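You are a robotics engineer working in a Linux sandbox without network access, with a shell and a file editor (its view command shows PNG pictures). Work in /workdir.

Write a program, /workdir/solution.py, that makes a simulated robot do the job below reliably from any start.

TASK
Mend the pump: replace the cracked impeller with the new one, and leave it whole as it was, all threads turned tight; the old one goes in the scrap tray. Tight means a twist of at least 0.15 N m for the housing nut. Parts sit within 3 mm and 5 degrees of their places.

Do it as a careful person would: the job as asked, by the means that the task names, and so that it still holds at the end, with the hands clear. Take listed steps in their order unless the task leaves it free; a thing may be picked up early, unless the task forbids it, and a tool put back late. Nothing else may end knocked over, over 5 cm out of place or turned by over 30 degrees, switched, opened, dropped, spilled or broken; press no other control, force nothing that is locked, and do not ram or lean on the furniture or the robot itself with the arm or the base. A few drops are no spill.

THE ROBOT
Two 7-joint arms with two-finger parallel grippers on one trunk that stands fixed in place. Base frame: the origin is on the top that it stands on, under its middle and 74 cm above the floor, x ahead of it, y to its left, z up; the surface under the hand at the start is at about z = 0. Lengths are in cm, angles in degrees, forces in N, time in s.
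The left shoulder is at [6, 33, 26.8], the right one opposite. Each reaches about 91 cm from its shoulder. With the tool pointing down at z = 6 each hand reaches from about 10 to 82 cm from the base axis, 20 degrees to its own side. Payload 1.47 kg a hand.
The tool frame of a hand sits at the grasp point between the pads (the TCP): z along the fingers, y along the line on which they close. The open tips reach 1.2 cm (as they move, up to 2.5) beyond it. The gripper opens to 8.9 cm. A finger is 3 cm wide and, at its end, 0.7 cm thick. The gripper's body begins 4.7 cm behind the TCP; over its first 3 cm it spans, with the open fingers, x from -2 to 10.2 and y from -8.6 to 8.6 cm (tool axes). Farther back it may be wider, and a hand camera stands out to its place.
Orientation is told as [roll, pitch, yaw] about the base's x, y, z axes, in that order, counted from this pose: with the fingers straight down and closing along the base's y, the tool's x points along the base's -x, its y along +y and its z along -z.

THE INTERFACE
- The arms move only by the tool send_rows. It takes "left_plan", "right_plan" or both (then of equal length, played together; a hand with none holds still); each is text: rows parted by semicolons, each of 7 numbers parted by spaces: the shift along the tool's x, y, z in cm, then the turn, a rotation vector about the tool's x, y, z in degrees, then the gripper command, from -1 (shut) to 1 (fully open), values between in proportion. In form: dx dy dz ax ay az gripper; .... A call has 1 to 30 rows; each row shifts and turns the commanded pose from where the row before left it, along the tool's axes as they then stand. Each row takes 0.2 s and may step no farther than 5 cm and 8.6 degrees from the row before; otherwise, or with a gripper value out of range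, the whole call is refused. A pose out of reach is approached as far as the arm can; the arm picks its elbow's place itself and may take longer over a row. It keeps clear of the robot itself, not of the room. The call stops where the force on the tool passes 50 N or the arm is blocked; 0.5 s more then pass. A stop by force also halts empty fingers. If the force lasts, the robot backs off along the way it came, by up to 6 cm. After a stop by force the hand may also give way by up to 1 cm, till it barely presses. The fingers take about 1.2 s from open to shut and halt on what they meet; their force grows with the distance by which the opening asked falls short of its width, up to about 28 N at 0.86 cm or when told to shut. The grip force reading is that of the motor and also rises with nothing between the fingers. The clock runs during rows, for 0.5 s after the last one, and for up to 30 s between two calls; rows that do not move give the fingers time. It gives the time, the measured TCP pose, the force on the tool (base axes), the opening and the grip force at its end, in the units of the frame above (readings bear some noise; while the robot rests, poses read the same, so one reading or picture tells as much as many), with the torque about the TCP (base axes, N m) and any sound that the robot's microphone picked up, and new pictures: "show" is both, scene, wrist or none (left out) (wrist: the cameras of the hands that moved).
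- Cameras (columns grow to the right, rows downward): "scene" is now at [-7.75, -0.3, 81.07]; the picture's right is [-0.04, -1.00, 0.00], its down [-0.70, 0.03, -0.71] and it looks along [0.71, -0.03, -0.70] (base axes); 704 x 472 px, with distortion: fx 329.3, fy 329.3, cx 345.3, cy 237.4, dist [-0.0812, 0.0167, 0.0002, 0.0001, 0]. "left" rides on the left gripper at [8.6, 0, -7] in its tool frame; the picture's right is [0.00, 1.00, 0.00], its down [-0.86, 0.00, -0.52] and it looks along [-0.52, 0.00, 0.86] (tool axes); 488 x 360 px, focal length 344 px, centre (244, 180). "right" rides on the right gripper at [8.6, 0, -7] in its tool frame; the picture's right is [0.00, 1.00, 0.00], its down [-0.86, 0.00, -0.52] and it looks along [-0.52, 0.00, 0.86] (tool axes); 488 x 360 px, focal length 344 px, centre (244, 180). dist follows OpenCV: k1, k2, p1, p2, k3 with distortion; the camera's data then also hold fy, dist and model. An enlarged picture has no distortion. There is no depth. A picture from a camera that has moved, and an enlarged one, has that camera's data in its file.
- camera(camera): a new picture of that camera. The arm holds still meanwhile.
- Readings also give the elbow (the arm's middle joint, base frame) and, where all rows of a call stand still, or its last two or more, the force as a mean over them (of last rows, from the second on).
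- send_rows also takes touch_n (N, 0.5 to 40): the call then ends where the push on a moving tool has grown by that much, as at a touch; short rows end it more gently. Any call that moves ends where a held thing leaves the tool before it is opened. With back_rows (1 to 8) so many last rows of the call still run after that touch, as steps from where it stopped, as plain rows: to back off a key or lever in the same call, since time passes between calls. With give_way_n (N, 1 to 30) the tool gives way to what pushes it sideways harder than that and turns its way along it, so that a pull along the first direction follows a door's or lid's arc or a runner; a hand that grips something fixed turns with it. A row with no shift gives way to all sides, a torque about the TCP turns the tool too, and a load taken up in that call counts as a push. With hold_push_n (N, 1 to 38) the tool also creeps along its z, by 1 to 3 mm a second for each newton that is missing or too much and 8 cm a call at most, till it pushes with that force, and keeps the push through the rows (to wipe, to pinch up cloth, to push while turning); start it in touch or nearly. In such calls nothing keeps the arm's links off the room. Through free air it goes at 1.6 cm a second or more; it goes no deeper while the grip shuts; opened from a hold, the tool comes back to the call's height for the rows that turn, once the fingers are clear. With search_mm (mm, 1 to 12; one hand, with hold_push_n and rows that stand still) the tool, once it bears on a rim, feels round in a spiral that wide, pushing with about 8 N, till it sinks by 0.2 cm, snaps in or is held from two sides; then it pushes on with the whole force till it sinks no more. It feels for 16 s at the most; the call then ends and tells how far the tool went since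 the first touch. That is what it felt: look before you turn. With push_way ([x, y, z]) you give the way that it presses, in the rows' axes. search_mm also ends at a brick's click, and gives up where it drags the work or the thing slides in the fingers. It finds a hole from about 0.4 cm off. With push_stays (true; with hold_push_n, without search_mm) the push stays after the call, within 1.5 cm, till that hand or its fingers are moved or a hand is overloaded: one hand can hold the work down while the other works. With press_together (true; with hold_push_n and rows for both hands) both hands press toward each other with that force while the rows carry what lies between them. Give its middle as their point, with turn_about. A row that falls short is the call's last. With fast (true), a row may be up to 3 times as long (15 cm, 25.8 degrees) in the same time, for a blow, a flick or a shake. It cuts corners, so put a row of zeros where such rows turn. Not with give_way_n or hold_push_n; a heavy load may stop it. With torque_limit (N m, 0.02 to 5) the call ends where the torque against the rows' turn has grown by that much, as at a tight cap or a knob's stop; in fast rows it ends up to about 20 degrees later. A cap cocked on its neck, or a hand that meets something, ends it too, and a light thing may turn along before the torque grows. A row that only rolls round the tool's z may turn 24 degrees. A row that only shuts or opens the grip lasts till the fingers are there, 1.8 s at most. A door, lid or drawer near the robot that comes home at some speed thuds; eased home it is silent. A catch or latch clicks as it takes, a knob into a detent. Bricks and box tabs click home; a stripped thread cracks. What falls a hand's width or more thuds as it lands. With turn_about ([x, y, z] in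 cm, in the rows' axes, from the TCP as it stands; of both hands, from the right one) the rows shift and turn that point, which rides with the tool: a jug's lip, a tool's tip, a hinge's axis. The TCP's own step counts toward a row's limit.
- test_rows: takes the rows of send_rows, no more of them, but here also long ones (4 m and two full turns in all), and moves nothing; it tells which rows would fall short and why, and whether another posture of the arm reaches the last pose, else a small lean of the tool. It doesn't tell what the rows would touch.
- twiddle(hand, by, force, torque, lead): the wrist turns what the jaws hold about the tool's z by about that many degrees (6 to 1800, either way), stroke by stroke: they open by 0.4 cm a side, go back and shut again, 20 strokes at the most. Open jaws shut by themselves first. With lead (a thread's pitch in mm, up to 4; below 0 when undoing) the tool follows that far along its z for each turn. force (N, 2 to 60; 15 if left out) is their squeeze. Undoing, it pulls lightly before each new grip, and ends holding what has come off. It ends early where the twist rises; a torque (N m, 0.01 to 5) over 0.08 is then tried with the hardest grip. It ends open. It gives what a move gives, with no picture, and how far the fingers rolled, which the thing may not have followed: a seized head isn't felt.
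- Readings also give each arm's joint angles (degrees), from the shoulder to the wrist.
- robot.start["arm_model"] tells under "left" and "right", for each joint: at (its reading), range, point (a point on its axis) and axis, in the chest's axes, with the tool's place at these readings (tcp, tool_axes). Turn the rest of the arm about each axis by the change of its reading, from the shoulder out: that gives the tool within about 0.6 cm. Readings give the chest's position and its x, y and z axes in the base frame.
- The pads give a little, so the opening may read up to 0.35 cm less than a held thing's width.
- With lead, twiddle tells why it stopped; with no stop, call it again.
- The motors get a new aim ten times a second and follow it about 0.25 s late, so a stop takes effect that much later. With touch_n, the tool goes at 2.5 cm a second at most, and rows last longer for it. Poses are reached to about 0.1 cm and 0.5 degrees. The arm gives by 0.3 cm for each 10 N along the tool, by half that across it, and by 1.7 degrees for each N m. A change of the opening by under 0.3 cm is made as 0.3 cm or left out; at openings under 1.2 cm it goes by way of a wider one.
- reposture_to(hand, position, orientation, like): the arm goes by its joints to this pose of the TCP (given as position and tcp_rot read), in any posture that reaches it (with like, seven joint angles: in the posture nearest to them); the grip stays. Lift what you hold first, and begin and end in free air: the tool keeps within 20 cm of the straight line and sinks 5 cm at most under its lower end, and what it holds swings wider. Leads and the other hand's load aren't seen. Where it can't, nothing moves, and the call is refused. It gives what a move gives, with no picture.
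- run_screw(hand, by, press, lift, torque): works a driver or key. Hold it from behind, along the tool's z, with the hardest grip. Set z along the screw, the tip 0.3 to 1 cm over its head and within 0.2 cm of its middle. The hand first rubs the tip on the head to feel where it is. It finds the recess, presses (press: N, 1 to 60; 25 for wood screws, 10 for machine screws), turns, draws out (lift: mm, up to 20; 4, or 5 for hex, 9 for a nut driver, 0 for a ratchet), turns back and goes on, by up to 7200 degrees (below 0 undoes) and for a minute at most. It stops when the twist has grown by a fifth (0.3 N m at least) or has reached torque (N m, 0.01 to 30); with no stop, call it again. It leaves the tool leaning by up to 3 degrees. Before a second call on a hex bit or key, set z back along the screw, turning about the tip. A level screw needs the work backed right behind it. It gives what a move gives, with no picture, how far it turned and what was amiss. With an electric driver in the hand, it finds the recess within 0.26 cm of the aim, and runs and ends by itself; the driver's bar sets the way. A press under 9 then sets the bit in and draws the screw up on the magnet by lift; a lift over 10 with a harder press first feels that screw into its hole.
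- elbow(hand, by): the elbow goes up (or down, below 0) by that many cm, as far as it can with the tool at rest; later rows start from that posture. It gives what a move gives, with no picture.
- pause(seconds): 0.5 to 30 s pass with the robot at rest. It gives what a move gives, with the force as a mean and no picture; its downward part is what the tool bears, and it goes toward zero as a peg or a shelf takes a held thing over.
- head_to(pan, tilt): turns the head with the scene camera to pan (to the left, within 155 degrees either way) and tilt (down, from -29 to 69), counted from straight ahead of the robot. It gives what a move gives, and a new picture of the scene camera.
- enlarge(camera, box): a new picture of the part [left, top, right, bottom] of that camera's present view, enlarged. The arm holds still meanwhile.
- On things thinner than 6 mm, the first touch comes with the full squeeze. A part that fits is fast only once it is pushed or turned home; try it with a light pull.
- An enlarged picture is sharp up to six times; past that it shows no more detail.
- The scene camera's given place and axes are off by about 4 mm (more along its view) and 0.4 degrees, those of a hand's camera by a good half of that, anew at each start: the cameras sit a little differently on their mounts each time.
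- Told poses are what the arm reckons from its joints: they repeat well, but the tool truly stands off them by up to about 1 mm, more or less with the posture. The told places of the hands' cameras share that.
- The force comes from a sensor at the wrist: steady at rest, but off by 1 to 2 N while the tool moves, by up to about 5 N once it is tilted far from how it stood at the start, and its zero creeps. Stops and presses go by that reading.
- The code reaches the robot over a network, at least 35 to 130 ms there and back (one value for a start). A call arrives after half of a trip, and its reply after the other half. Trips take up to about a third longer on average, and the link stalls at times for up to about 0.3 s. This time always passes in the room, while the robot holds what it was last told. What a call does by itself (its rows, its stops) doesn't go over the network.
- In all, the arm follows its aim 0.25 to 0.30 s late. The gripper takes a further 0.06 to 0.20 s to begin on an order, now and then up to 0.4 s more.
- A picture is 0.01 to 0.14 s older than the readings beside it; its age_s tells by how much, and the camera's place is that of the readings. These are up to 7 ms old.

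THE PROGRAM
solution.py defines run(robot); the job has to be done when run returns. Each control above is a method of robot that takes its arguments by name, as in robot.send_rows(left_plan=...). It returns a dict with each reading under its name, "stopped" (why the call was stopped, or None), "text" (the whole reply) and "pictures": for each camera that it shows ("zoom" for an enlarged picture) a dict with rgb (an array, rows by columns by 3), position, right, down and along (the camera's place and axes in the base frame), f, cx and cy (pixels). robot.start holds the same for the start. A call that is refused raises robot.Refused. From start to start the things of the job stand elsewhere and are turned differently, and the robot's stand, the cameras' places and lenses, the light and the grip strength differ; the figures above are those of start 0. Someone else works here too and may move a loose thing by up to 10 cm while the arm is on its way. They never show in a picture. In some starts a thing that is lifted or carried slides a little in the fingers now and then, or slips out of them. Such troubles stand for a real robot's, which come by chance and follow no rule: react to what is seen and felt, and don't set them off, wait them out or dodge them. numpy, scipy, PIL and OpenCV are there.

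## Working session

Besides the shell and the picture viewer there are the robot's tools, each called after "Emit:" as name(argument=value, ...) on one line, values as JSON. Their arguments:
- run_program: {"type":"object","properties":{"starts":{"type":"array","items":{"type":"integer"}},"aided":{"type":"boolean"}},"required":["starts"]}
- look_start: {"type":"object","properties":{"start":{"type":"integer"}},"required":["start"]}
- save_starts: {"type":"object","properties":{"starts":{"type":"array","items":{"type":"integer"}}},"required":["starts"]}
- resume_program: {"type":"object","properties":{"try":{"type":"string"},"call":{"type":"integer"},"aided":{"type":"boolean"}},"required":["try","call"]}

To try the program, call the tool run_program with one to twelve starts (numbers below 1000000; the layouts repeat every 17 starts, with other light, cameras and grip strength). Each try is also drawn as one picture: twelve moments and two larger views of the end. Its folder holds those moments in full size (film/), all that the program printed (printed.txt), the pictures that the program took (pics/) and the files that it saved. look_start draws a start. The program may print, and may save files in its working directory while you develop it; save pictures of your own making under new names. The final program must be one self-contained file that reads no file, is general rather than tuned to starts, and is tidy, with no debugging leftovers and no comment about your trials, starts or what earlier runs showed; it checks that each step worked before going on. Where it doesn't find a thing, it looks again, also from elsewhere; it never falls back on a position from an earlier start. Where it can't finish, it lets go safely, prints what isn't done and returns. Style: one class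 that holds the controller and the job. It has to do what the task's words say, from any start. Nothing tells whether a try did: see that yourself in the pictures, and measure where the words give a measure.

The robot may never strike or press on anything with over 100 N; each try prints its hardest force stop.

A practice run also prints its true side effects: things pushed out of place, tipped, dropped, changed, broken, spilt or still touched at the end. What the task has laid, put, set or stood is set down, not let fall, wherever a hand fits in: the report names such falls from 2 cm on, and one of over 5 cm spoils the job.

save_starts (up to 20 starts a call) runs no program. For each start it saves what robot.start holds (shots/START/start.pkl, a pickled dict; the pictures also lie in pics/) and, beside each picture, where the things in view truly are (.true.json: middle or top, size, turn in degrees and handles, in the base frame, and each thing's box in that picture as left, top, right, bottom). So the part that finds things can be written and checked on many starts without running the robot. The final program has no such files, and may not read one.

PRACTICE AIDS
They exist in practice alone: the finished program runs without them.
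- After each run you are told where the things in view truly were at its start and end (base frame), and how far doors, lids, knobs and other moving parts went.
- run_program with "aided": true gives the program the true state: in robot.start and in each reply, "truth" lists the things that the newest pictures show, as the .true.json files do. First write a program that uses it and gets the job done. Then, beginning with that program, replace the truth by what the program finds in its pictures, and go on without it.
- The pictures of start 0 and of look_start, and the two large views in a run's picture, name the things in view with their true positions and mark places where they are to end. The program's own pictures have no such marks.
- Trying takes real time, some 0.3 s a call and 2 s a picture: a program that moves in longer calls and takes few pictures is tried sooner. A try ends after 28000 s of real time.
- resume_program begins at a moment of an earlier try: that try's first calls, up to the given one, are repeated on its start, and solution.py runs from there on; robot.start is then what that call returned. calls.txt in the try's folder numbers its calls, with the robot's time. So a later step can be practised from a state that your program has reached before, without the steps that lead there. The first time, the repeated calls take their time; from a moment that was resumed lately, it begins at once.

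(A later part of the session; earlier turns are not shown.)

```bash
cd /workdir && cat src/geo.py
```

```text
"""Mends the pump: nuts and housing off, impeller swapped, housing and nuts back on.

Lengths are in cm and angles in degrees. A pose, of a hand or of a part, is
[x, y, z, yaw, lean about x, lean about y]; a hand's yaw counts whole turns.
A part's pose is that of the middle of its foot.
"""
from functools import partial
from itertools import product

import cv2
import numpy as np
from scipy.spatial.transform import Rotation

SIDE = {'left': 1, 'right': -1}
UP = np.array([0., 0., 1.])
FLIP = np.diag([-1., 1., -1.])      # the tool's axes at yaw 0, fingers down
ALL, LEVEL, FLAT = [0, 1, 2, 3, 4, 5], [0, 1, 2, 3], [0, 1, 3]     # the free terms of a fit
TRAVEL, PARKED = 20., 33.           # heights of the TCP: over the kit, over everything
OPEN_PLACE = (32., 0.)              # ahead of the trunk, where either hand can turn freely
TUCKED = [10, -49, -39, 130, -29, 92, 35]       # joint angles of a parked arm that leave the most room
ROLL = 145                          # how far the wrist rolls to either side of its middle
MAP_MIDDLE, MAP_HALF, CELL = (45., 0.), 65., .5
SEEN, SURE = .72, .93               # shares of confirmed edges: one that will do, one that leaves no doubt
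ASKEW, TOPPLED, OVERTURNED = 10, 50, 130        # tilts of a part
ATTEMPTS = 12


# ---------------------------------------------------------------- geometry

def turn(vector):
    return Rotation.from_rotvec(vector, degrees=True).as_matrix()


def heading(angle):
    return np.stack([np.cos(np.radians(angle)), np.sin(np.radians(angle))], -1)


def bearing(vector):
    return np.degrees(np.arctan2(vector[1], vector[0]))


def nearest(angle, to, period=360.):
    """The angle, shifted by whole periods to lie nearest to another."""
    return angle - period * np.round((angle - to) / period)


def apart(a, b):
    return float(np.hypot(a[0] - b[0], a[1] - b[1]))


def pose_at(place, z, yaw=0., lean=(0., 0.)):
    return np.array([place[0], place[1], z, yaw, lean[0], lean[1]], float)


def raised(pose, by):
    return pose + [0, 0, by, 0, 0, 0]


def backed(pose, by):
    """The pose moved along its own upward axis."""
    return pose + np.r_[by * axes(pose)[:, 2], 0, 0, 0]


def axes(pose):
    return turn([pose[4], pose[5], 0]) @ turn([0, 0, pose[3]])


def tilt(pose):
    return float(np.hypot(pose[4], pose[5]))


def pose_of(place, rotation, yaw_near=0.):
    hinge = np.cross(UP, rotation[:, 2])
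    sine = np.linalg.norm(hinge)
    lean = (hinge / sine if sine > 1e-9 else np.array([1., 0, 0])) \
        * np.degrees(np.arctan2(sine, rotation[2, 2]))
    yaw = bearing(turn(lean).T @ rotation[:, 0])
    return pose_at(place, place[2], nearest(yaw, yaw_near), lean)


def compose(a, b):
    """Pose b, given in the frame of pose a, in the frame that a is given in."""
    return pose_of(a[:3] + axes(a) @ b[:3], axes(a) @ axes(b), a[3] + b[3])


def inverse(pose):
    return pose_of(-pose[:3] @ axes(pose), axes(pose).T, -pose[3])


def flipped(pose, height):
    """The pose of a thing of that height, turned upside down in its place."""
    return compose(pose, pose_at((0, 0), height, 0, (180, 0)))


def finger_reach(width):
    """How far the finger tips stand beyond the TCP at this opening."""
    return float(np.interp(width, [0, 2.2, 3.6, 5.3, 6.7, 8.9], [2.47, 2.56, 2.49, 2.27, 1.98, 1.29]))


def shoulder(hand):
    return np.array([6., 33. * SIDE[hand], 26.8])


def middle_yaw(hand, place):
    """The yaw that puts the wrist's roll in the middle of its range at this place."""
    return bearing(place[:2] - shoulder(hand)[:2]) + 180 * SIDE[hand]


def wound(hand, pose):
    """The pose with its yaw brought into the wrist's range."""
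    return pose_at(pose, pose[2], nearest(pose[3], middle_yaw(hand, pose)), pose[4:])


def carried_to(hand, pose, place, z):
    """An upright pose at that place with about the same roll of the wrist."""
    roll = np.clip(pose[3] - middle_yaw(hand, pose), -ROLL, ROLL)
    return pose_at(place, z, middle_yaw(hand, place) + roll)


def parking(hand, pose):
    """Where the hand waits, beside the work area."""
    return carried_to(hand, pose, shoulder(hand)[:2] + 30 * heading(50 * SIDE[hand]), PARKED)


def swung(pose, vector, about):
    """The pose turned by a rotation vector about a point."""
    rotation = turn(vector)
    return pose_of(about[:3] + rotation @ (pose[:3] - about[:3]), rotation @ axes(pose), pose[3] + vector[2])


def leaned(hand, pose, by, about):
    """The pose leaned toward the shoulder, about a point."""
    return swung(pose, [*(-by * heading(middle_yaw(hand, pose) - 90)), 0], about)


def wrist(hand, pose):
    """Where the forearm ends."""
    axis, out = axes(pose)[:, 2], np.r_[-heading(middle_yaw(hand, pose)), 0]
    aside = out - axis * (axis @ out)
    return pose[:3] + 24.7 * axis - 7.6 * aside / np.linalg.norm(aside)


def stretch(hand, pose):
    """How far the wrist lies beyond an easy reach; the arm gives out at about 4."""
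    return np.linalg.norm(wrist(hand, pose) - shoulder(hand)) - 60


def strain(hand, pose):
    """How awkward the pose is for the arm: 0 is easy, 10 or more is at its limit."""
    near = 30 - apart(pose, shoulder(hand))
    twist = abs(pose[3] - middle_yaw(hand, pose)) - ROLL
    camera = pose[:3] + axes(pose) @ [-9, 0, 8]
    cramp = 24 - min(apart(camera, post) for post in (*map(shoulder, SIDE), (0, 0)))
    return np.maximum([stretch(hand, pose), near, twist, cramp], 0) ** 2 @ [1 / 2, 1 / 8, 1 / 40, 1 / 16]


def lofted(hand, pose):
    """The pose drawn back to the height for travel, and leaned as far as the arm needs to reach that."""
    rise = max(0, TRAVEL - pose[2])
    pose = backed(pose, rise / axes(pose)[2, 2]) if tilt(pose) < 45 else raised(pose, rise + 3 * (rise > 0))
    while stretch(hand, pose) > 2 and tilt(pose) < 40:
        pose = leaned(hand, pose, 3, pose[:3])
    return pose


def place_strain(hand, place):
    """How awkward it is for the arm to reach down to the place."""
    return min(strain(hand, pose_at(place, 14, middle_yaw(hand, place) + roll)) for roll in (-90, 0, 90))


def line(start, end, step, degrees=8.3):
    change = end - start
    angle = np.linalg.norm(change[3:]) * (1 + max(0, tilt(start) - 5, tilt(end) - 5) / 200)
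    count = int(np.ceil(max(1, np.linalg.norm(change[:3]) / step, angle / degrees)))
    return [start + change * (k + 1) / count for k in range(count)]


def arc(hand, start, end, step):
    """Poses from start to end along a bow round the shoulder."""
    ends = [[apart(pose, shoulder(hand)), bearing(pose[:2] - shoulder(hand)[:2])] for pose in (start, end)]
    swing = np.radians(abs(ends[1][1] - ends[0][1])) * max(ends[0][0], ends[1][0])
    length = np.linalg.norm([swing, ends[1][0] - ends[0][0], end[2] - start[2]])
    count = max(len(line(start, end, step)), int(np.ceil(length / step)))
    return [np.r_[shoulder(hand)[:2] + radius * heading(angle), pose[2:]] for (radius, angle), pose
            in zip(np.linspace(*ends, count + 1)[1:], np.linspace(start, end, count + 1)[1:])]


def route(hand, start, goal, step):
    """Poses from start to goal that pass over the kit and end slowly."""
    near, poses = backed(goal, .3), [start]
    if apart(start, goal) > 2 or abs(start[3] - goal[3]) > 20:
        up, over = lofted(hand, start), lofted(hand, near)
        poses += line(start, up, step)
        if abs(up[2] - over[2]) > 8:
            low = min(up, over, key=lambda pose: pose[2])
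            inward = max(0, apart(low, shoulder(hand)) - 50) * heading(middle_yaw(hand, low))
            poses += arc(hand, up, pose_at(low[:2] + inward, max(up[2], over[2]), low[3]), step)
        poses += arc(hand, poses[-1], over, step)
    return poses[1:] + line(poses[-1], near, step) + [goal, goal]


def thinned(poses, count):
    """No more than that many of the poses: the corners of their path and an even spread."""
    poses = np.array(poses)
    while len(poses) > count:
        steps, skips = (np.linalg.norm((poses[k:] - poses[:-k]) * [1, 1, 1, .3, .3, .3], axis=1) for k in (1, 2))
        poses = np.delete(poses, 1 + np.argmin(steps[1:] + steps[:-1] - .97 * skips), 0)
    return poses


def rows_text(poses, width):
    """The rows that lead through the poses, from the first on, with this opening."""
    rows = []
    for start, end in zip(poses, poses[1:]):
        tool = axes(start) @ FLIP
        spin = Rotation.from_matrix(tool.T @ axes(end) @ FLIP).as_rotvec(degrees=True)
        rows.append([*((end[:3] - start[:3]) @ tool), *spin, np.clip(width / 4.45 - 1, -1, 1)])
    return ';'.join(' '.join('%.4f' % number for number in row) for row in rows)


def hand_points(width):
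    """Points on the underside of the hand, in the frame of its pose."""
    half = width / 2
    finger = [(x, side * y, z) for side in (1, -1) for x, y, z in
              [(x, y, -finger_reach(width)) for x in (-1, 1) for y in (half, half + .8)]
              + [(x, y, z) for x in (-1.5, 1.5) for y, z in ((half + 1.5, 0), (half + 4.2, 3.5))]]
    body = [(x, y, z) for x in (-11, -7, -3, 2) for y in (-4.5, 0, 4.5) for z in (4.7, 9)]
    neck = [(*(5 * heading(angle)), z) for angle in range(0, 360, 60) for z in (11, 16, 21)]
    return np.array(finger + body + neck, float)


def extent_of(shape):
    return max(np.abs(outline).max() for outline, _, _ in shape)


def lowest(shape, pose):
    """The height of the shape's lowest point."""
    up = axes(pose)[2]
    return pose[2] + min((outline @ up[:2]).min() + min(bottom * up[2], top * up[2]) for outline, bottom, top in shape)


def gaps(shape, pose, points):
    """About how far each point lies outside the shape; below 0 inside."""
    local = (points - pose[:3]) @ axes(pose)
    return np.min([(local @ normals.T - limits).max(1) for normals, limits in map(faces, shape)], 0)


def faces(prism):
    outline, bottom, top = prism
    side = np.roll(outline, -1, 0) - outline
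    normals = side[:, ::-1] * [1, -1] / np.linalg.norm(side, axis=1, keepdims=True)
    return (np.vstack([np.c_[normals, np.zeros(len(side))], UP, -UP]),
            np.r_[(normals * outline).sum(1), top, -bottom])
```

```bash
cd /workdir; grep -v "TRUTH" runs/041_start137/log.txt | sed -n '/== step 2/,$p' | cut -c1-330 | sed -n 1,32p; grep "^ *140 " runs/041_start137/calls.txt | cut -c1-300
```

```text
== step 2 take off the second nut call 140
> choose pump -149.383 0.0
   test ['right hand would fall short: row 18 (row 18: joint 1 at its end (1 is at the shoulder); short by 0.8 cm and 6.0 degrees; another posture of the arm reaches the last pose)']
   test ['right hand would fall short: row 28, 29, 30 (row 28: joint 1 at its end (1 is at the shoulder); short by 1.1 cm and 1.0 degrees; another posture of the arm reaches the last pose)']
   test ['right hand would fall short: row 20, 22 (row 20: joint 1 at its end (1 is at the shoulder); short by 0.7 cm and 5.0 degrees; another posture of the arm reaches the last pose)']
   test ['right hand would fall short: row 28, 29, 30 (row 28: joint 1 at its end (1 is at the shoulder); short by 1.1 cm and 1.0 degrees; another posture of the arm reaches the last pose)']
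   test ['right hand would fall short: row 16 (row 16: joint 1 at its end (1 is at the shoulder); short by 1.5 cm and 8.0 degrees; another posture of the arm reaches the last pose)']
   test ['right hand would fall short: row 28, 29, 30 (row 28: joint 1 at its end (1 is at the shoulder); short by 1.0 cm and 0.0 degrees; another posture of the arm reaches the last pose)']
   test ['right hand would fall short: row 22, 23 (row 22: joint 1 at its end (1 is at the shoulder); short by 0.5 cm and 4.0 degrees; another posture of the arm reaches the last pose)']
   test ['right hand would fall short: row 28, 29, 30 (row 28: joint 1 at its end (1 is at the shoulder); short by 1.0 cm and 0.0 degrees; another posture of the arm reaches the last pose)']
   test ['right hand would fall short: row 13 (row 13: joint 1 at its end (1 is at the shoulder); short by 1.6 cm and 6.0 degrees; another posture of the arm reaches the last pose)']
   test ['right hand would fall short: row 28 (row 28: joint 1 at its end (1 is at the shoulder); short by 1.1 cm and 1.0 degrees; another posture of the arm reaches the last pose)']
   test ['right hand would fall short: row 24, 25 (row 24: joint 1 at its end (1 is at the shoulder); short by 0.5 cm and 6.0 degrees; another posture of the arm reaches the last pose)']
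   test ['right hand would fall short: row 28, 29, 30 (row 28: joint 1 at its end (1 is at the shoulder); short by 1.0 cm and 0.0 degrees; another posture of the arm reaches the last pose)']
   test ['right hand would fall short: row 11, 13 (row 11: joint 1 at its end (1 is at the shoulder); short by 1.5 cm and 5.0 degrees; another posture of the arm reaches the last pose)']
   test ['right hand would fall short: row 27, 29 (row 27: joint 1 at its end (1 is at the shoulder); short by 1.1 cm and 0.0 degrees; another posture of the arm reaches the last pose)']
   test ['right hand would fall short: row 27, 29 (row 27: joint 1 at its end (1 is at the shoulder); short by 0.7 cm and 8.0 degrees; another posture of the arm reaches the last pose)']
   test ['right hand would fall short: row 29, 30 (row 29: joint 1 at its end (1 is at the shoulder); short by 1.1 cm and 1.0 degrees; another posture of the arm reaches the last pose)']
   test ['right hand would fall short: row 8, 10 (row 8: joint 1 at its end (1 is at the shoulder); short by 1.4 cm and 3.0 degrees; another posture of the arm reaches the last pose)']
   test ['right hand would fall short: row 26, 28 (row 26: joint 1 at its end (1 is at the shoulder); short by 1.1 cm and 1.0 degrees; another posture of the arm reaches the last pose)']
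   test ['right hand would fall short: row 27, 28, 29, 30 (row 27: joint 1 at its end (1 is at the shoulder); short by 0.7 cm and 8.0 degrees; another posture of the arm reaches the last pose)']
   test ['right hand would fall short: row 29, 30 (row 29: joint 1 at its end (1 is at the shoulder); short by 1.1 cm and 1.0 degrees; another posture of the arm reaches the last pose)']
   test ['right hand would fall short: row 8, 10 (row 8: joint 1 at its end (1 is at the shoulder); short by 1.5 cm and 2.0 degrees; another posture of the arm reaches the last pose)']
   test ['right hand would fall short: row 23, 25 (row 23: joint 1 at its end (1 is at the shoulder); short by 1.1 cm and 1.0 degrees; another posture of the arm reaches the last pose)']
   test ['right hand would fall short: row 7, 8, 10 (row 7: joint 1, 7 at its end (1 is at the shoulder); short by 1.9 cm and 4.0 degrees; another posture of the arm reaches the last pose)']
   test ['right hand would fall short: row 19, 20, 21, 22, 23 (row 19: joint 1, 7 at its end (1 is at the shoulder); short by 0.8 cm and 1.0 degrees; another posture of the arm reaches the last pose)']
    goal None cost 
PRINT To take off the second nut: the right hand finds no way to the pump.
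> choose pump -149.383 0.0
   test ['right hand would fall short: row 11, 13 (row 11: joint 1 at its end (1 is at the shoulder); short by 1.5 cm and 5.0 degrees; another posture of the arm reaches the last pose)']
   test ['right hand would fall short: row 27, 29 (row 27: joint 1 at its end (1 is at the shoulder); short by 1.1 cm and 0.0 degrees; another posture of the arm reaches the last pose)']
   test ['right hand would fall short: row 13 (row 13: joint 1 at its end (1 is at the shoulder); short by 1.6 cm and 6.0 degrees; another posture of the arm reaches the last pose)']
140 207.6 s send_rows
```

```bash
cd /workdir && grep -v "^   test" runs/041_start133/log.txt | sed -n '/== step 2/,/== step 3/p' | awk '/DROP/{f=1} f' | grep -v "send.*F \[" | cut -c1-260 | head -120
```

```text
DROP second nut [ 25.81  -5.86  17.09 235.6   12.55   0.07]
    TRUTH housing nut [34.7, 3.4, 2.0] t90 y167.0
PRINT To take off the second nut: the second nut slipped out of the fingers.
> pick_up second nut
> find second nut
> choose pump 114.371 0.0
    goal [23.66 -5.98 13.7  59.9   0.    0.  ] cost 0.031
> see_pump 59.9
    match 19 pump r 2 [25.92 -9.98  0.9  -0.1   0.    0.  ] q 0.95 moved [-0.03 -0.01  0.  ] 0.2s n 1
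> see_fitted second nut
    match 20 second nut r 0.6 [23.29 -5.54 11.65 -1.11  1.33 11.74] q 0.49 moved [-0.34  0.46  1.05] 0.1s n 4
    -> see_fitted None
> inspect second nut 3
> choose second nut
    goal [25.79 -5.84 25.6  60.    0.    0.  ] cost 0.0
    match 21 second nut r 3 [ 23.66  -7.08  10.6  236.59   0.     0.  ] q 0.34 moved [-2.13 -1.25  0.  ] 0.1s n 1
    match 22 second nut r 3 [ 25.53  -4.05   8.21 234.21 -51.91  37.43] q 0.75 moved [-2.27 -1.42  7.29] 4.3s n 170
> inspect second nut 3 60.0
> choose second nut
    goal [ 25.79  -5.84  25.6  180.     0.     0.  ] cost 0.0
    match 23 second nut r 3 [ 25.79  -5.84  10.6  235.6    0.     0.  ] q 0.00 moved [0. 0. 0.] 0.0s n 1
    match 24 second nut r 3 [ 25.21  -5.52   8.21 185.73  -6.39  63.68] q 0.76 moved [3.23 0.13 7.29] 4.3s n 170
> look_round second nut
    match 25 second nut r 2.6 [34.38  3.32  0.9  -4.77  0.    0.  ] q 0.59 moved [-0.44 -0.58  0.  ] 0.1s n 1
    match 26 second nut r 2.6 [ 34.78   4.4    2.   436.17  87.39 -21.51] q 0.95 moved [-0.03  0.51  1.08] 1.4s n 68
    match 27 second nut r 2.6 [14.26 11.68  0.9  -1.45  0.    0.  ] q 0.49 moved [-0.13  0.8   0.  ] 0.1s n 1
    match 28 second nut r 2.6 [ 11.4    9.53   2.   173.5   10.19  89.42] q 0.64 moved [-2.99 -1.32  1.08] 3.0s n 68
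    match 29 second nut r 2.6 [34.2  -8.59  0.9  -2.88  0.    0.  ] q 0.33 moved [-0.87 -0.38  0.  ] 0.1s n 1
    match 30 second nut r 2.6 [ 33.75  -8.77   1.61 237.99 -54.27  33.93] q 0.53 moved [-1.32 -0.56  0.69] 3.3s n 170
    match 31 second nut r 2.6 [41.41 21.42  0.9  -0.02  0.    0.  ] q 0.19 moved [-0.26  1.99  0.  ] 0.0s n 1
    match 32 second nut r 2.6 [ 43.83  19.62   0.71 429.6   59.99 -22.3 ] q 0.47 moved [ 1.56 -0.71  0.69] 1.8s n 68
    match 33 second nut r 2.6 [21.58 21.27  0.9   1.27  0.    0.  ] q 0.31 moved [1.33 1.52 0.  ] 0.0s n 1
    match 34 second nut r 2.6 [21.56 21.25  0.92 90.38  0.    0.  ] q 0.31 moved [1.31 1.52 0.  ] 1.8s n 68
> inspect second nut 2
> choose second nut
    goal [34.78  4.4  16.    0.    0.    0.  ] cost 0.0
    match 35 second nut r 2 [ 34.7    4.4    2.   436.31  87.44 -21.3 ] q 0.95 moved [-0.08  0.    0.  ] 0.0s n 1
> choose second nut
    goal [ 34.7    2.61   3.82 120.    17.32  10.  ] cost 7.6
    match 36 second nut r 1 [ 34.9    4.46   2.   435.57  87.16 -22.42] q 0.95 moved [0.2  0.06 0.  ] 0.1s n 1
PRINT To take off the second nut: the second nut was missed by the fingers.
> pick_up second nut
> find second nut
> inspect second nut 3
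> choose second nut
    goal [ 34.9    4.46  17.   120.     0.     0.  ] cost 0.0
    match 37 second nut r 3 [ 34.83   4.42   2.   435.21  87.02 -22.98] q 0.97 moved [-0.07 -0.04  0.  ] 0.0s n 1
> choose second nut
    goal [ 34.5    3.16   3.79 120.     0.     0.  ] cost 8.261
    match 38 second nut r 1 [ 34.82   4.46   2.   436.77  87.61 -20.59] q 0.99 moved [-0.01  0.04  0.  ] 0.0s n 1
PRINT To take off the second nut: the second nut was missed by the fingers.
> pick_up second nut
> find second nut
> inspect second nut 3
> choose second nut
    goal [34.82  4.46 17.    0.    0.    0.  ] cost 0.0
    match 39 second nut r 3 [ 34.72   4.4    2.   436.27  87.43 -21.36] q 0.91 moved [-0.1  -0.07  0.  ] 0.0s n 1
    match 40 second nut r 3 [ 34.55   4.44   2.4  436.4   87.48 -21.16] q 0.96 moved [-0.09  0.91  1.48] 1.3s n 68
> choose second nut
    goal [34.25  3.18  4.19 60.    0.    0.  ] cost 6.518
    match 41 second nut r 1 [ 34.67   4.18   2.4  437.14  87.74 -20.03] q 0.96 moved [ 0.12 -0.26  0.  ] 0.0s n 1
> set_down
> see_held
    TRUTH housing nut [34.7, 3.1, 5.0] t92 y154.0; scrap tray [30.1, 8.1, 5.2] t1 y59.0
    match 42 second nut r 0.8 [ 34.72   3.9    5.3  430.7   79.71 -23.81] q 0.82 moved [-0.25 -0.05 -0.13] 0.1s n 3
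    grasp [  1.08   0.2   -1.89 370.77  19.6  -81.1 ]
> choose second nut
    goal [ 21.03 -25.81   4.09 152.03  15.05  -0.49] cost 1.851
PRINT To take off the second nut: the second nut slipped out of the fingers.
> pick_up second nut
> find second nut
> inspect second nut 3
> choose second nut
    goal [ 19.96 -25.73  15.9  240.     0.     0.  ] cost 0.002
    TRUTH housing nut [58.4, -57.4, 1.1] t90 y-176.0; scrap tray [17.6, -29.2, 6.0] t49 y118.0
    match 43 second nut r 3 [ 19.96 -25.73   0.9  534.89   0.     0.  ] q 0.00 moved [0. 0. 0.] 0.0s n 1
    match 44 second nut r 3 [ 20.81 -24.13   2.   382.85  34.94 -82.94] q 0.46 moved [0.85 1.6  1.08] 0.8s n 34
> inspect second nut 3 240.0
> choose second nut
    goal [ 19.96 -25.73  15.9  120.     0.     0.  ] cost 1.916
    match 45 second nut r 3 [ 19.96 -25.73   0.9  534.89   0.     0.  ] q 0.00 moved [0. 0. 0.] 0.0s n 1
    match 46 second nut r 3 [ 21.42 -25.03   2.   388.3   42.67 -79.24] q 0.43 moved [1.46 0.71 1.08] 0.7s n 34
> look_round second nut
    match 47 second nut r 2.6 [66.76 -5.75  0.   -2.5   0.    0.  ] q 0.27 moved [-0.37 -1.92  0.  ] 0.1s n 1
    match 48 second nut r 2.6 [68.26 -4.89  1.1  90.59 90.    0.93] q 0.50 moved [ 1.17 -1.05  1.08] 0.7s n 34
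    match 49 second nut r 2.6 [59.75 -9.39  0.    2.54  0.    0.  ] q 0.35 moved [-0.25 -2.39  0.  ] 0.0s n 1
    match 50 second nut r 2.6 [ 59.97  -8.57   1.1  448.65  89.97  -2.12] q 0.55 moved [-0.01 -1.56  1.08] 0.9s n 34
    match 51 second nut r 2.6 [66.15 -6.98  0.    0.    0.    0.  ] q 0.00 moved [0. 0. 0.] 0.0s n 1
    match 52 second nut r 2.6 [ 68.76  -7.61   1.1  267.64 -89.92   3.71] q 0.49 moved [ 2.63 -0.62  1.08] 0.9s n 34
    match 53 second nut r 2.6 [ 35.77 -10.33   0.9    0.     0.     0.  ] q 0.00 moved [0. 0. 0.] 0.0s n 1
    match 54 second nut r 2.6 [ 33.59 -10.41   4.   260.12 -88.66  15.45] q 0.69 moved [-2.17 -0.08  3.08] 3.3s n 168
    match 55 second nut r 2.6 [43.04 -0.31  0.9   1.63  0.    0.  ] q 0.25 moved [1.04 2.32 0.  ] 0.0s n 1
    match 56 second nut r 2.6 [ 44.15  -3.23   1.61 257.6  -62.51  13.74] q 0.39 moved [ 1.5  -0.78  1.59] 1.6s n 68
    match 57 second nut r 2.6 [10.78 24.53  0.   -1.2   0.    0.  ] q 0.17 moved [-0.18  1.76  0.  ] 0.1s n 1
    match 58 second nut r 2.6 [ 13.65  20.65   0.71 357.    -3.35 -63.91] q 0.34 moved [ 2.68 -2.1   0.69] 0.8s n 34
    match 59 second nut r 2.6 [11.27 32.37  0.    2.04  0.    0.  ] q 0.33 moved [-0.53  2.51  0.  ] 0.0s n 1
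    match 60 second nut r 2.6 [ 12.64  31.91   0.71 374.69  16.22 -61.91] q 0.36 moved [0.83 2.08 0.69] 0.9s n 34
    match 61 second nut r 2.6 [33.46 -7.83  0.9  -2.04  0.    0.  ] q 0.42 moved [-0.96 -0.59  0.  ] 0.1s n 1
    match 62 second nut r 2.6 [ 30.46  -8.77   8.6  120.97  77.17  46.31] q 0.58 moved [-3.95 -1.53  7.68] 3.4s n 170
    match 63 second nut r 2.6 [14.43 14.8   0.9   2.88  0.    0.  ] q 0.52 moved [0.34 0.28 0.  ] 0.1s n 1
    match 64 second nut r 2.6 [13.84 18.04  0.71 97.15 63.5   7.97] q 0.72 moved [-0.26  3.53 -0.21] 1.5s n 68
    match 65 second nut r 2.6 [14.28 26.77  0.   -0.62  0.    0.  ] q 0.19 moved [-0.97 -0.48  0.  ] 0.0s n 1
    match 66 second nut r 2.6 [ 13.8   27.74   0.71 349.64 -11.51 -62.96] q 0.43 moved [-1.46  0.52  0.69] 1.0s n 34
> inspect second nut 2
> calibrate
    match 67 pump r 3 [ 26.22 -10.13   0.9   -0.38   0.     0.  ] q 0.74 moved [ 0.29 -0.15  0.  ] 0.5s n 1
    match 68 pump r 3 [ 26.08 -10.22   0.9    0.09   0.     0.  ] q 0.83 moved [-0.14 -0.09  0.  ] 0.6s n 1
    match 69 pump r 3 [ 25.9  -10.22   0.9   -0.24   0.     0.  ] q 0.90 moved [-0.18 -0.    0.  ] 0.5s n 1
    match 70 pump r 3 [ 25.77 -10.04   0.9   -0.18   0.     0.  ] q 0.88 moved [-0.13  0.19  0.  ] 0.5s n 1
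    match 71 pump r 3 [25.86 -9.89  0.9   0.17  0.    0.  ] q 0.80 moved [0.09 0.15 0.  ] 0.5s n 1
    match 72 pump r 3 [26.03 -9.9   0.9  -0.14  0.    0.  ] q 0.82 moved [ 0.17 -0.01  0.  ] 0.6s n 1
    mount [ 0.05 -0.13 -0.29 -0.03  0.07 -0.11]
> choose second nut
    goal [  13.29   14.45   14.23 -180.     14.83   -2.28] cost 1.5
    match 73 second nut r 2 [ 14.61  19.52   0.71 101.29  62.76  12.53] q 0.53 moved [0.77 1.49 0.  ] 0.1s n 1
    match 74 second nut r 2 [ 15.81  15.83   1.61 359.09  -1.01 -63.99] q 0.71 moved [ 1.57 -1.19  0.69] 1.6s n 68
> inspect second nut 2 -180.0
> choose second nut
    goal [ 13.29  14.45  14.23 -30.    14.83  -2.28] cost 5.279
    match 75 second nut r 2 [14.35 16.4   0.71 93.37 63.89  3.76] q 0.54 moved [ 0.51 -1.63  0.  ] 0.0s n 1
```

View /workdir/runs/041_start133/film.png

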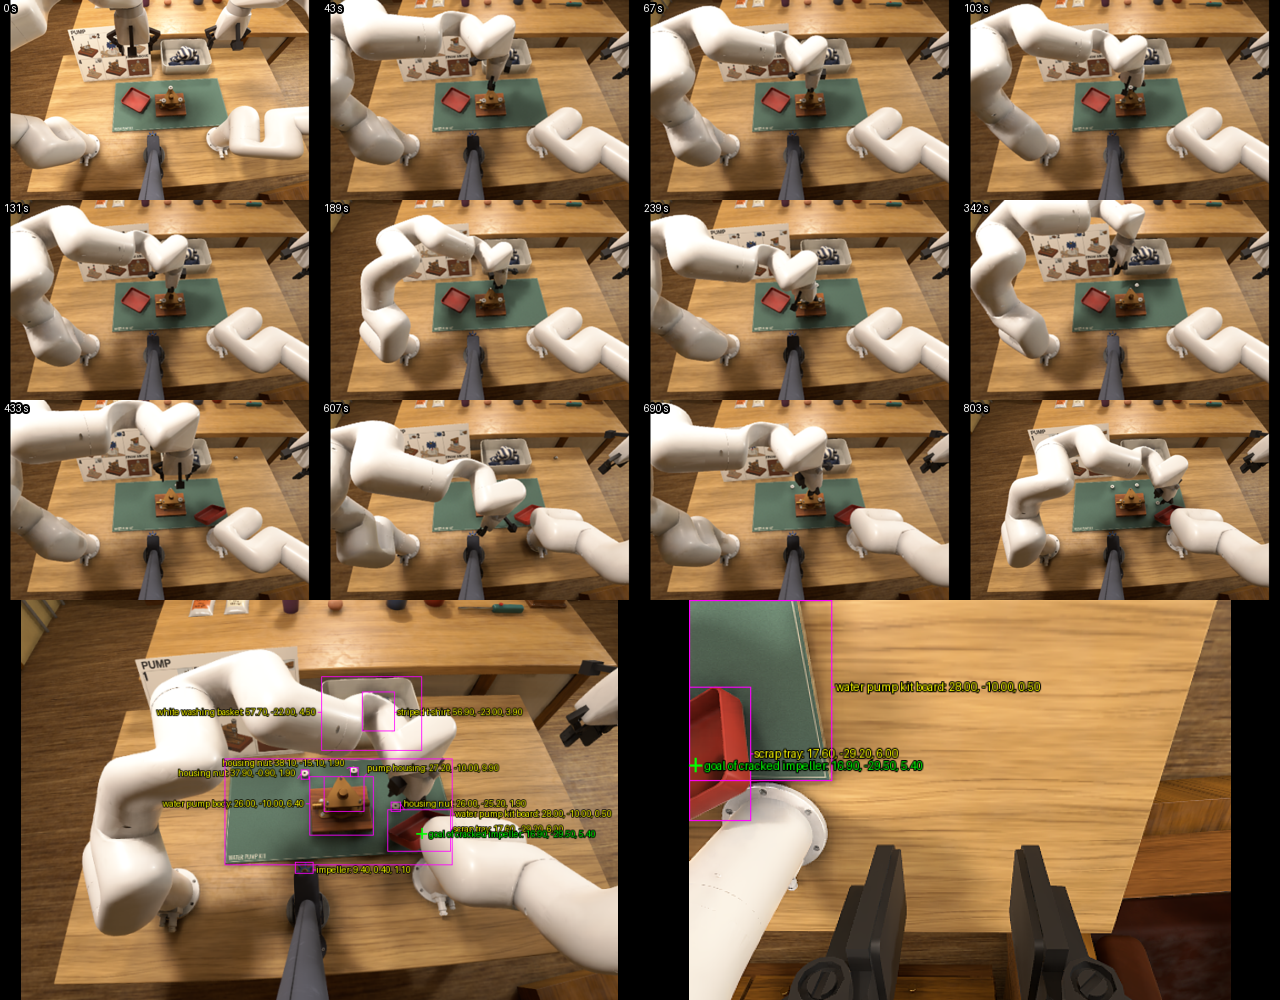

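```bash
cd /workdir && grep -v "^   test" runs/041_start133/log.txt | sed -n '/match 35 /,/match 43 /p' | cut -c1-220; cat src/shapes.py
```

```text
    match 35 second nut r 2 [ 34.7    4.4    2.   436.31  87.44 -21.3 ] q 0.95 moved [-0.08  0.    0.  ] 0.0s n 1
> choose second nut
    goal [ 34.7    2.61   3.82 120.    17.32  10.  ] cost 7.6
   220 send 342.0 l [37.71, -2.48, 20.06] [0.0, -19.8, 120.2] F [0.0, 0.0, -0.5] Tz 0.01 w 4.15 j7 -4.0   
   221 send 347.6 l [35.69, 0.97, 8.97] [0.0, -19.8, 120.0] F [0.1, -0.2, -0.4] Tz 0.02 w 4.15 j7 -3.0  {'touch_n': 12} 
    match 36 second nut r 1 [ 34.9    4.46   2.   435.57  87.16 -22.42] q 0.95 moved [0.2  0.06 0.  ] 0.1s n 1
   224 send 349.5 l [35.56, 1.46, 7.57] [0.0, -19.8, 120.0] F [0.2, 0.0, -0.4] Tz 0.02 w 4.15 j7 -2.8  {'touch_n': 12} 
   225 send 351.4 l [35.24, 2.13, 5.7] [0.1, -19.8, 120.0] F [1.0, 0.0, 0.5] Tz 0.01 w 4.15 j7 -1.7  {'touch_n': 6} ['stopped in row 3 (left hand): TOUCH']
   226 send 352.3 l [35.18, 2.12, 5.82] [-0.2, -20.3, 120.1] F [-0.2, 0.0, -0.6] Tz 0.0 w 4.15 j7 -1.3   
   227 send 353.2 l [35.2, 2.11, 5.83] [-0.3, -20.2, 120.1] F [-0.1, -0.1, -0.6] Tz 0.0 w 4.15 j7 -1.3   
   228 send 354.0 l [35.68, 1.19, 8.42] [-0.1, -20.4, 120.1] F [-0.4, -0.2, -0.6] Tz -0.02 w 4.15 j7 -2.0   
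PRINT To take off the second nut: the second nut was missed by the fingers.
> pick_up second nut
> find second nut
> inspect second nut 3
> choose second nut
    goal [ 34.9    4.46  17.   120.     0.     0.  ] cost 0.0
   232 send 356.5 l [34.91, 4.42, 19.97] [-0.1, -0.4, 119.9] F [-0.3, -0.1, -0.8] Tz 0.0 w 8.87 j7 -19.1   
   233 send 358.6 l [34.89, 4.38, 16.97] [-0.1, -0.4, 119.9] F [-0.1, -0.1, -0.6] Tz 0.0 w 8.87 j7 -18.2  {'touch_n': 12} 
    match 37 second nut r 3 [ 34.83   4.42   2.   435.21  87.02 -22.98] q 0.97 moved [-0.07 -0.04  0.  ] 0.0s n 1
> choose second nut
    goal [ 34.5    3.16   3.79 120.     0.     0.  ] cost 8.261
   237 send 363.5 l [34.48, 3.13, 9.28] [0.2, 0.0, 119.9] F [-0.3, -0.1, -0.5] Tz -0.01 w 4.15 j7 -12.9  {'touch_n': 12} 
    match 38 second nut r 1 [ 34.82   4.46   2.   436.77  87.61 -20.59] q 0.99 moved [-0.01  0.04  0.  ] 0.0s n 1
   240 send 365.4 l [34.48, 3.27, 7.83] [0.2, 0.0, 119.9] F [0.1, -0.3, -0.5] Tz 0.0 w 4.15 j7 -11.9  {'touch_n': 12} 
   241 send 367.1 l [34.49, 3.23, 6.09] [0.2, -0.1, 119.9] F [-0.1, -0.1, 1.0] Tz -0.01 w 4.15 j7 -10.3  {'touch_n': 6} ['stopped in row 2 (left hand): TOUCH']
   242 send 367.9 l [34.56, 3.23, 6.24] [0.2, 0.0, 119.9] F [-0.1, 0.0, -0.6] Tz 0.0 w 4.15 j7 -10.4   
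   243 send 368.8 l [34.53, 3.23, 6.23] [0.1, 0.0, 119.9] F [0.0, 0.2, -0.7] Tz 0.0 w 4.15 j7 -10.3   
   244 send 369.7 l [34.48, 3.11, 8.77] [-0.6, 0.0, 120.4] F [0.0, -0.1, -0.5] Tz -0.01 w 4.15 j7 -10.8   
PRINT To take off the second nut: the second nut was missed by the fingers.
> pick_up second nut
> find second nut
> inspect second nut 3
> choose second nut
    goal [34.82  4.46 17.    0.    0.    0.  ] cost 0.0
   248 send 374.5 l [34.8, 4.44, 19.98] [0.1, -0.5, 0.3] F [-0.1, -0.2, -0.6] Tz 0.0 w 8.87 j7 -136.7   
   249 send 376.7 l [34.82, 4.39, 16.98] [0.1, -0.4, 0.5] F [-0.2, 0.0, -0.5] Tz 0.0 w 8.87 j7 -136.0  {'touch_n': 12} 
    match 39 second nut r 3 [ 34.72   4.4    2.   436.27  87.43 -21.36] q 0.91 moved [-0.1  -0.07  0.  ] 0.0s n 1
    match 40 second nut r 3 [ 34.55   4.44   2.4  436.4   87.48 -21.16] q 0.96 moved [-0.09  0.91  1.48] 1.3s n 68
> choose second nut
    goal [34.25  3.18  4.19 60.    0.    0.  ] cost 6.518
   253 send 381.2 l [34.21, 3.15, 19.97] [-0.1, -0.5, 59.8] F [0.1, 0.1, -0.4] Tz 0.0 w 4.25 j7 -76.0   
   254 send 386.2 l [34.18, 3.17, 9.69] [0.0, -0.3, 59.8] F [0.2, 0.1, -0.5] Tz 0.01 w 4.25 j7 -72.7  {'touch_n': 12} 
    match 41 second nut r 1 [ 34.67   4.18   2.4  437.14  87.74 -20.03] q 0.96 moved [ 0.12 -0.26  0.  ] 0.0s n 1
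   257 send 388.1 l [34.35, 2.96, 8.17] [-0.1, 0.1, 60.3] F [0.0, -0.1, -0.6] Tz 0.0 w 4.25 j7 -71.7  {'touch_n': 12} 
   258 send 390.3 l [34.41, 2.93, 4.52] [-0.1, 0.1, 59.8] F [0.1, 0.0, -0.6] Tz 0.01 w 4.25 j7 -69.3  {'touch_n': 6} 
   259 send 391.3 l [34.4, 2.91, 4.18] [-0.1, 0.1, 59.8] F [0.1, 0.1, -0.5] Tz 0.01 w 4.25 j7 -69.1  {'touch_n': 6} 
   260 send 397.0 l [34.39, 2.91, 4.17] [-0.1, 0.1, 59.8] F [0.3, -0.2, -1.0] Tz -0.03 w 2.65 j7 -69.1   
   261 send 398.4 l [34.34, 2.88, 7.2] [-0.2, 0.2, 59.8] F [0.1, -0.2, -2.5] Tz -0.01 w 2.45 j7 -71.4 foot -5.17  
> set_down
> see_held
    TRUTH housing nut [34.7, 3.1, 5.0] t92 y154.0; scrap tray [30.1, 8.1, 5.2] t1 y59.0
    match 42 second nut r 0.8 [ 34.72   3.9    5.3  430.7   79.71 -23.81] q 0.82 moved [-0.25 -0.05 -0.13] 0.1s n 3
    grasp [  1.08   0.2   -1.89 370.77  19.6  -81.1 ]
> choose second nut
    goal [ 21.03 -25.81   4.09 152.03  15.05  -0.49] cost 1.851
   265 send 406.6 l [22.48, -28.0, 20.12] [-8.2, 0.0, 151.9] F [17.7, 14.3, 2.8] Tz -1.13 w 2.24 j7 55.7 foot 7.62  ['the right upper arm leant on something, up to 15 N', 'heard: thud']
   266 send 410.7 l [20.97, -26.5, 11.87] [-12.4, -5.5, 152.6] F [0.1, -0.1, -0.7] Tz 0.01 w 0.0 j7 56.9 foot -0.51 {'touch_n': 12} ['the right upper arm leant on something, up to 8 N', 'stopped in row 4 (left hand): the
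PRINT To take off the second nut: the second nut slipped out of the fingers.
> pick_up second nut
> find second nut
> inspect second nut 3
> choose second nut
    goal [ 19.96 -25.73  15.9  240.     0.     0.  ] cost 0.002
   270 send 414.7 l [19.97, -25.72, 20.03] [0.0, 0.1, -119.8] F [0.2, 0.0, -0.4] Tz -0.01 w 8.87 j7 138.9   
   271 send 417.3 l [19.93, -25.71, 15.92] [-0.1, 0.2, -119.9] F [0.1, -0.1, -0.6] Tz -0.01 w 8.87 j7 139.1  {'touch_n': 12} 
    TRUTH housing nut [58.4, -57.4, 1.1] t90 y-176.0; scrap tray [17.6, -29.2, 6.0] t49 y118.0
    match 43 second nut r 3 [ 19.96 -25.73   0.9  534.89   0.     0.  ] q 0.00 moved [0. 0. 0.] 0.0s n 1
# ---------------------------------------------------------------- the kit's shapes
# A shape is a list of upright convex prisms (outline, bottom, top); one without height is a mark.

def disc(radius, bottom, top, at=(0, 0)):
    return radius * heading(np.arange(0, 360, 10)) + at, bottom, top


def ring(radius, z, at=(0, 0)):
    return disc(radius, z + .02, z + .02, at)


def bore(radius, z, at=(0, 0)):
    """The mouth of a hole in an underside."""
    return disc(radius, z - .02, z + .1, at)


def block(x, y, bottom, top, yaw=0.):
    corners = np.array([[x[0], y[0]], [x[1], y[0]], [x[1], y[1]], [x[0], y[1]]])
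    return corners @ turn([0, 0, yaw])[:2, :2].T, bottom, top


def flange(corner, bottom, top):
    return np.vstack([stud + corner * heading(bearing(stud) + np.linspace(-60, 60, 9))
                      for stud in STUDS]), bottom, top


def shifted(shape, at, z):
    return [(outline + at, bottom + z, top + z) for outline, bottom, top in shape]


def fingers(width):
    """The fingers in the frame of the hand's pose."""
    sections = (1.2, .9, -finger_reach(width), 1), (1.5, 1.4, -.3, 4), (1.5, 3, 2.8, 6)
    return [block((-half, half), sorted([side * width / 2, side * (width / 2 + thick)]), bottom, top)
            for side in (1, -1) for half, thick, bottom, top in sections]


BOARD_TOP = .9
STUDS = 4.6 * heading(np.array([0., 120., 240.]))
PITCH = .1
# Heights over the pump's foot.
PLATE_TOP, SHAFT_TOP, NUT_SEAT, STUD_TOP = 6.6, 8.6, 9.7, 10.9

# Twists on a nut in N m: it bears on the housing, it is surely tight, it has had enough.
SNUG, TIGHT, ENOUGH = .11, .2, .25

NUT = [disc(1.1, .7, 1.92), disc(.79, 0, .7), ring(.315, 1.92), bore(.315, 0)]
HOUSING = [disc(3.06, 0, 2.5), flange(.89, 2.5, 3.1), disc(1.09, 3.4, 4.75), ring(1.39, 3.1)] \
    + [ring(.37, 3.1, stud) for stud in STUDS] + [bore(.37, 2.5, stud) for stud in STUDS] + [bore(2.67, 0)]
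IMPELLER = [disc(1.3, 0, 2.2), ring(.82, 2.2), ring(.64, 2.19)] \
    + [block((1.2, 2.2), (-.16, .16), 0, 2.2, yaw) for yaw in range(0, 360, 45)] \
    + [disc(.225, 0, 2.2, 2.28 * heading(yaw)) for yaw in range(0, 360, 45)]
BARE_PUMP = [block((-6.5, 6.5), (-8, 8), 0, 2), flange(.89, 5.9, 6.5), disc(2.95, 6.5, PLATE_TOP),
             disc(.58, PLATE_TOP, SHAFT_TOP)] \
    + [disc(.3, 6.5, STUD_TOP - .3, stud) for stud in STUDS] \
    + [disc(.2, STUD_TOP - .3, STUD_TOP, stud) for stud in STUDS]
TRAY = [(np.vstack([corner + 1.2 * heading(yaw + np.linspace(0, 90, 7)) for corner, yaw in
                    (((4.3, 5.3), 0), ((-4.3, 5.3), 90), ((-4.3, -5.3), 180), ((4.3, -5.3), 270))]), 0, 2.8)]

# Where no other thing can be.
PUMP_CORE = [BARE_PUMP[0], disc(3, 0, 6.5)]

# What the hand has to keep clear of.
PUMP_BULK = [BARE_PUMP[0], block((-3, 3), (-8, 8), 0, 6), flange(1.2, 0, 11.7)]
TRAY_BULK = [block((-5.5, 5.5), (-6.5, 6.5), 0, .4)] \
    + [block((5.1, 5.5), (-6.5, 6.5), 0, 2.8, yaw) for yaw in (0, 180)] \
    + [block((6.1, 6.5), (-5.5, 5.5), 0, 2.8, yaw) for yaw in (90, 270)]

NUTS = ['first nut', 'second nut', 'third nut']
# period: of the yaw (0: round); grip: the height of the TCP over the foot; waist: that of the gripped band;
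# width: across that band; bite: how far leaning fingers reach past it; opening: of the fingers as they come;
# tilts: in which it may lie; proof: the share of confirmed edges that it takes to believe in it at a new place.
KINDS = {
    'nut': dict(shape=NUT, bulk=[disc(1.2, 0, 1.9)], radius=1.2, height=1.9, period=0,
                grip=3.1, waist=1.3, width=2.2, bite=.77, opening=4.2, tilts=(0, 64, 90, 180), proof=.85),
    'housing': dict(shape=HOUSING, bulk=[flange(.9, 0, 4.8)], radius=5.5, height=4.8, period=120,
                    grip=6., waist=4.45, width=2.15, bite=.45, opening=4.4, tilts=(0, 18, 45, 90, 148, 180),
                    proof=.8, overturned=dict(waist=.8, width=6.05, bite=.8, opening=7.4)),
    'impeller': dict(shape=IMPELLER, bulk=[disc(2.5, 0, 2.2)], radius=2.5, height=2.2, period=45,
                     grip=2.65, waist=1.1, width=4.85, bite=1.7, opening=6., tilts=(0, 18, 45, 90), proof=.88),
    'tray': dict(shape=TRAY, bulk=TRAY_BULK, radius=8.5, height=2.8, period=180, opening=8.9, proof=.55),
    'pump': dict(shape=BARE_PUMP, bulk=PUMP_BULK, radius=8., height=11.6, period=360, opening=8.9),
}


def kind(name, pose=None):
    """What is known of the thing. In some poses it has to be gripped elsewhere."""
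    part = KINDS[name.split()[-1]]
    return {**part, **part.get('overturned', {})} if pose is not None and tilt(pose) > OVERTURNED else part


def middle_of(name, pose):
    return backed(pose, kind(name)['height'] / 2)[:3]


def between_fingers(name, hand, pose):
    """Whether a hand of that pose could be holding a part of that pose."""
    axis = np.array([(backed(pose, z) - hand)[:3] for z in np.linspace(.6, kind(name)['height'] - .4, 9)])
    return (abs(axis @ axes(hand) - [0, 0, -1.5]) < [2.2, .7, 1.8]).all(1).any()
```

```bash
cd /workdir && grep -v "^   test" runs/041_start130/log.txt | sed -n '/== step 3/,$p' | awk '/DROP/{f=1} f' | grep -v "send.*F \[" | cut -c1-220 | head -50; cat dev/lib.py
```

```text
DROP third nut [ 63.65  -6.71  17.02 -76.13   4.78   6.2 ]
    TRUTH housing nut [62.6, -5.1, 4.1] t0 y-77.0
PRINT To take off the third nut: the third nut slipped out of the fingers.
> pick_up third nut
> find third nut
> inspect third nut 3
> choose third nut
    goal [  63.62   -6.92   15.9  -120.      0.      0.  ] cost 0.0
    match 37 third nut r 3 [ 63.62  -6.92   0.9  -76.23   0.     0.  ] q 0.00 moved [0. 0. 0.] 0.0s n 1
    match 38 third nut r 3 [62.42 -5.06  2.92 90.2   0.    0.  ] q 0.98 moved [-1.21  1.86  2.  ] 1.1s n 68
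> choose third nut
    goal None cost 
> calibrate
    match 39 pump r 3 [ 60.06  -1.19   0.9  -89.57   0.     0.  ] q 0.96 moved [ 0.1  -0.28  0.  ] 0.3s n 1
    match 40 pump r 3 [ 60.31  -1.07   0.9  -89.63   0.     0.  ] q 0.91 moved [0.25 0.11 0.  ] 0.4s n 1
    match 41 pump r 3 [ 60.3   -0.8    0.9  -89.78   0.     0.  ] q 0.91 moved [-0.01  0.27  0.  ] 0.5s n 1
    match 42 pump r 3 [ 60.17  -0.67   0.9  -89.76   0.     0.  ] q 0.93 moved [-0.14  0.13  0.  ] 0.3s n 1
    match 43 pump r 3 [ 59.92  -0.69   0.9  -89.53   0.     0.  ] q 0.92 moved [-0.25 -0.02  0.  ] 0.5s n 1
    match 44 pump r 3 [ 59.83  -0.96   0.9  -89.75   0.     0.  ] q 0.92 moved [-0.09 -0.27  0.  ] 0.5s n 1
    mount [ 0.31  0.04 -0.09 -0.07 -0.19  0.31]
> choose third nut
    goal None cost 
PRINT To take off the third nut: no hand finds a way to the third nut.
> pick_up third nut
> find third nut
> inspect third nut 3
> choose third nut
    goal [  62.42   -5.06   17.92 -150.      0.      0.  ] cost 0.0
    match 45 third nut r 3 [62.44 -5.04  2.92 90.82  0.    0.  ] q 0.96 moved [0.02 0.02 0.  ] 0.0s n 1
> choose third nut
    goal None cost 
> choose third nut
    goal None cost 
PRINT To take off the third nut: no hand finds a way to the third nut.
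> pick_up third nut
> find third nut
> inspect third nut 3
> choose third nut
    goal [  62.44   -5.04   17.92 -300.      0.      0.  ] cost 0.046
    match 46 third nut r 3 [62.53 -4.91  2.92 90.81  0.    0.  ] q 0.98 moved [0.09 0.13 0.  ] 0.0s n 1
> choose third nut
    goal None cost 
> choose third nut
    goal None cost 
PRINT To take off the third nut: no hand finds a way to the third nut.
> pick_up third nut
> find third nut
> inspect third nut 3
> choose third nut
    goal [  62.53   -4.91   17.92 -270.      0.      0.  ] cost 0.0
import json, glob, time, sys, os
from PIL import Image
for _f in ('geo', 'shapes', 'vision'):
    exec(compile(open(f'/workdir/src/{_f}.py').read(), f'/workdir/src/{_f}.py', 'exec'))
np.set_printoptions(precision=3, suppress=True, linewidth=160)
def load(path):
    c = json.load(open(path.replace('.png', '.json')))
    c['rgb'] = np.array(Image.open(path).convert('RGB'))
    return c
def draw(view, shape, pose, k=2, img=None, colour=(255, 0, 255)):
    im = cv2.resize(view['rgb'], None, fx=k, fy=k, interpolation=cv2.INTER_CUBIC) if img is None else img
    p, _ = seen_edges(view, shape, pose)
    for u, v in project(view, p @ axes(pose).T + pose[:3]) * k:
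        cv2.circle(im, (int((u-.5)*8), int((v-.5)*8)), 7, colour, -1, cv2.LINE_AA, 3)
    return im
def sheet(ims, cols, out='/tmp/m.png'):
    h = max(i.shape[0] for i in ims); w = max(i.shape[1] for i in ims)
    S = np.zeros((h*((len(ims)+cols-1)//cols), w*cols, 3), np.uint8)
    for n, i in enumerate(ims): S[h*(n//cols):h*(n//cols)+i.shape[0], w*(n % cols):w*(n % cols)+i.shape[1]] = i
    Image.fromarray(S).save(out)
def audit(cases, names=None):
    """cases: (view, shape, pose). Per prism and rim: radial and height offsets of the picture's edges."""
    acc = {}
    for v, S, p in cases:
        m = edge_marks(v, S, p, .12)
        if m is None: continue
        pts, px, ac, w = m
        R = axes(p); f = lambda q: ((project(v, q @ R.T + p[:3]) - px)*ac).sum(1)
        r0 = f(pts)
        for k, (o, b, t) in enumerate(S):
            side = np.roll(o, -1, 0)-o; L = np.linalg.norm(side, axis=1); n = side[:, ::-1]*[1, -1]/L[:, None]
            d = pts[:, :2] @ n.T - (n*o).sum(1); on = np.abs(d.max(1)) < 1e-4
            N = np.c_[n[d.argmax(1)], np.zeros(len(pts))]
            for tag, sel in (('top', np.abs(pts[:, 2]-t+.01) < 1e-4), ('bot', (np.abs(pts[:, 2]-b-.01) < 1e-4) & (t > b)), ('sil', (pts[:, 2] > b+.02) & (pts[:, 2] < t-.02))):
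                i = on & sel
                if i.any(): acc.setdefault((names[k] if names else k, tag), []).append(np.c_[r0, (f(pts+.01*N)-r0)*100, (f(pts+[0, 0, .01])-r0)*100, w][i])
    for key, a in acc.items():
        a = np.vstack(a); x = np.zeros(2)
        for _ in range(10):
            w = a[:, 3]/(1+((a[:, 0]+a[:, 1:3] @ x)/.03)**2)
            x = -np.linalg.solve(a[:, 1:3].T*w @ a[:, 1:3]+np.eye(2)*.05, a[:, 1:3].T @ (w*a[:, 0]))
        print(key, len(a), 'dr %.3f dz %.3f' % tuple(x), 'inl %.2f w %.2f' % (np.mean((np.abs(a[:, 0]+a[:, 1:3] @ x) < .04) & (a[:, 3] > 0)), a[:, 3].mean()))
import pickle
def fits(path):
    out = []
    with open(path + '/fits.pkl', 'rb') as f:
        while True:
            try: d = pickle.load(f)
            except EOFError: return out
            v = d['view']; v['rgb'] = cv2.imdecode(v['jpg'], 1)
            v['image'] = cv2.GaussianBlur(np.sqrt(np.float32(v['rgb']) + 10), (0, 0), .8)
            out.append(d)
exec(compile(open('/workdir/src/job.py').read(), '/workdir/src/job.py', 'exec'))
def checkpoint(path):
    m = PumpMender.__new__(PumpMender); vars(m).update(pickle.load(open(path, 'rb')))
    m.failures = 0; m.grid = ground(MAP_MIDDLE, BOARD_TOP, MAP_HALF, CELL); n = len(m.grid)
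    for a in ('board_room', 'free_room'): k = np.unpackbits(getattr(m, a))[:n*n].reshape(n, n) > 0; setattr(m, a, room_within(k) - room_within(~k) * (a == 'board_room'))
    return m
def mapof(m, spots=(), k=3):
    im = np.zeros((*m.free_room.shape, 3), np.uint8); im[m.free_room > 0] = (150, 120, 80); im[m.board_room > 0] = (60, 110, 80)
    im = cv2.resize(im[::-1, ::-1], None, fx=k, fy=k, interpolation=cv2.INTER_NEAREST)
    P = lambda p: (int((m.grid[-1, -1, 1] - p[1]) / CELL * k), int((m.grid[-1, -1, 0] - p[0]) / CELL * k))
    for n, p in m.lying.items(): cv2.circle(im, P(p), int(kind(n)['radius'] / CELL * k), (255, 255, 255), 1)
    for h in SIDE: cv2.circle(im, P(shoulder(h)), int(8 / CELL * k), (200, 200, 255), 2)
    for i, p in enumerate(spots): cv2.putText(im, str(i), P(p), 0, .4, (255, 255, 0))
    return im[120:, 100:-100]
```

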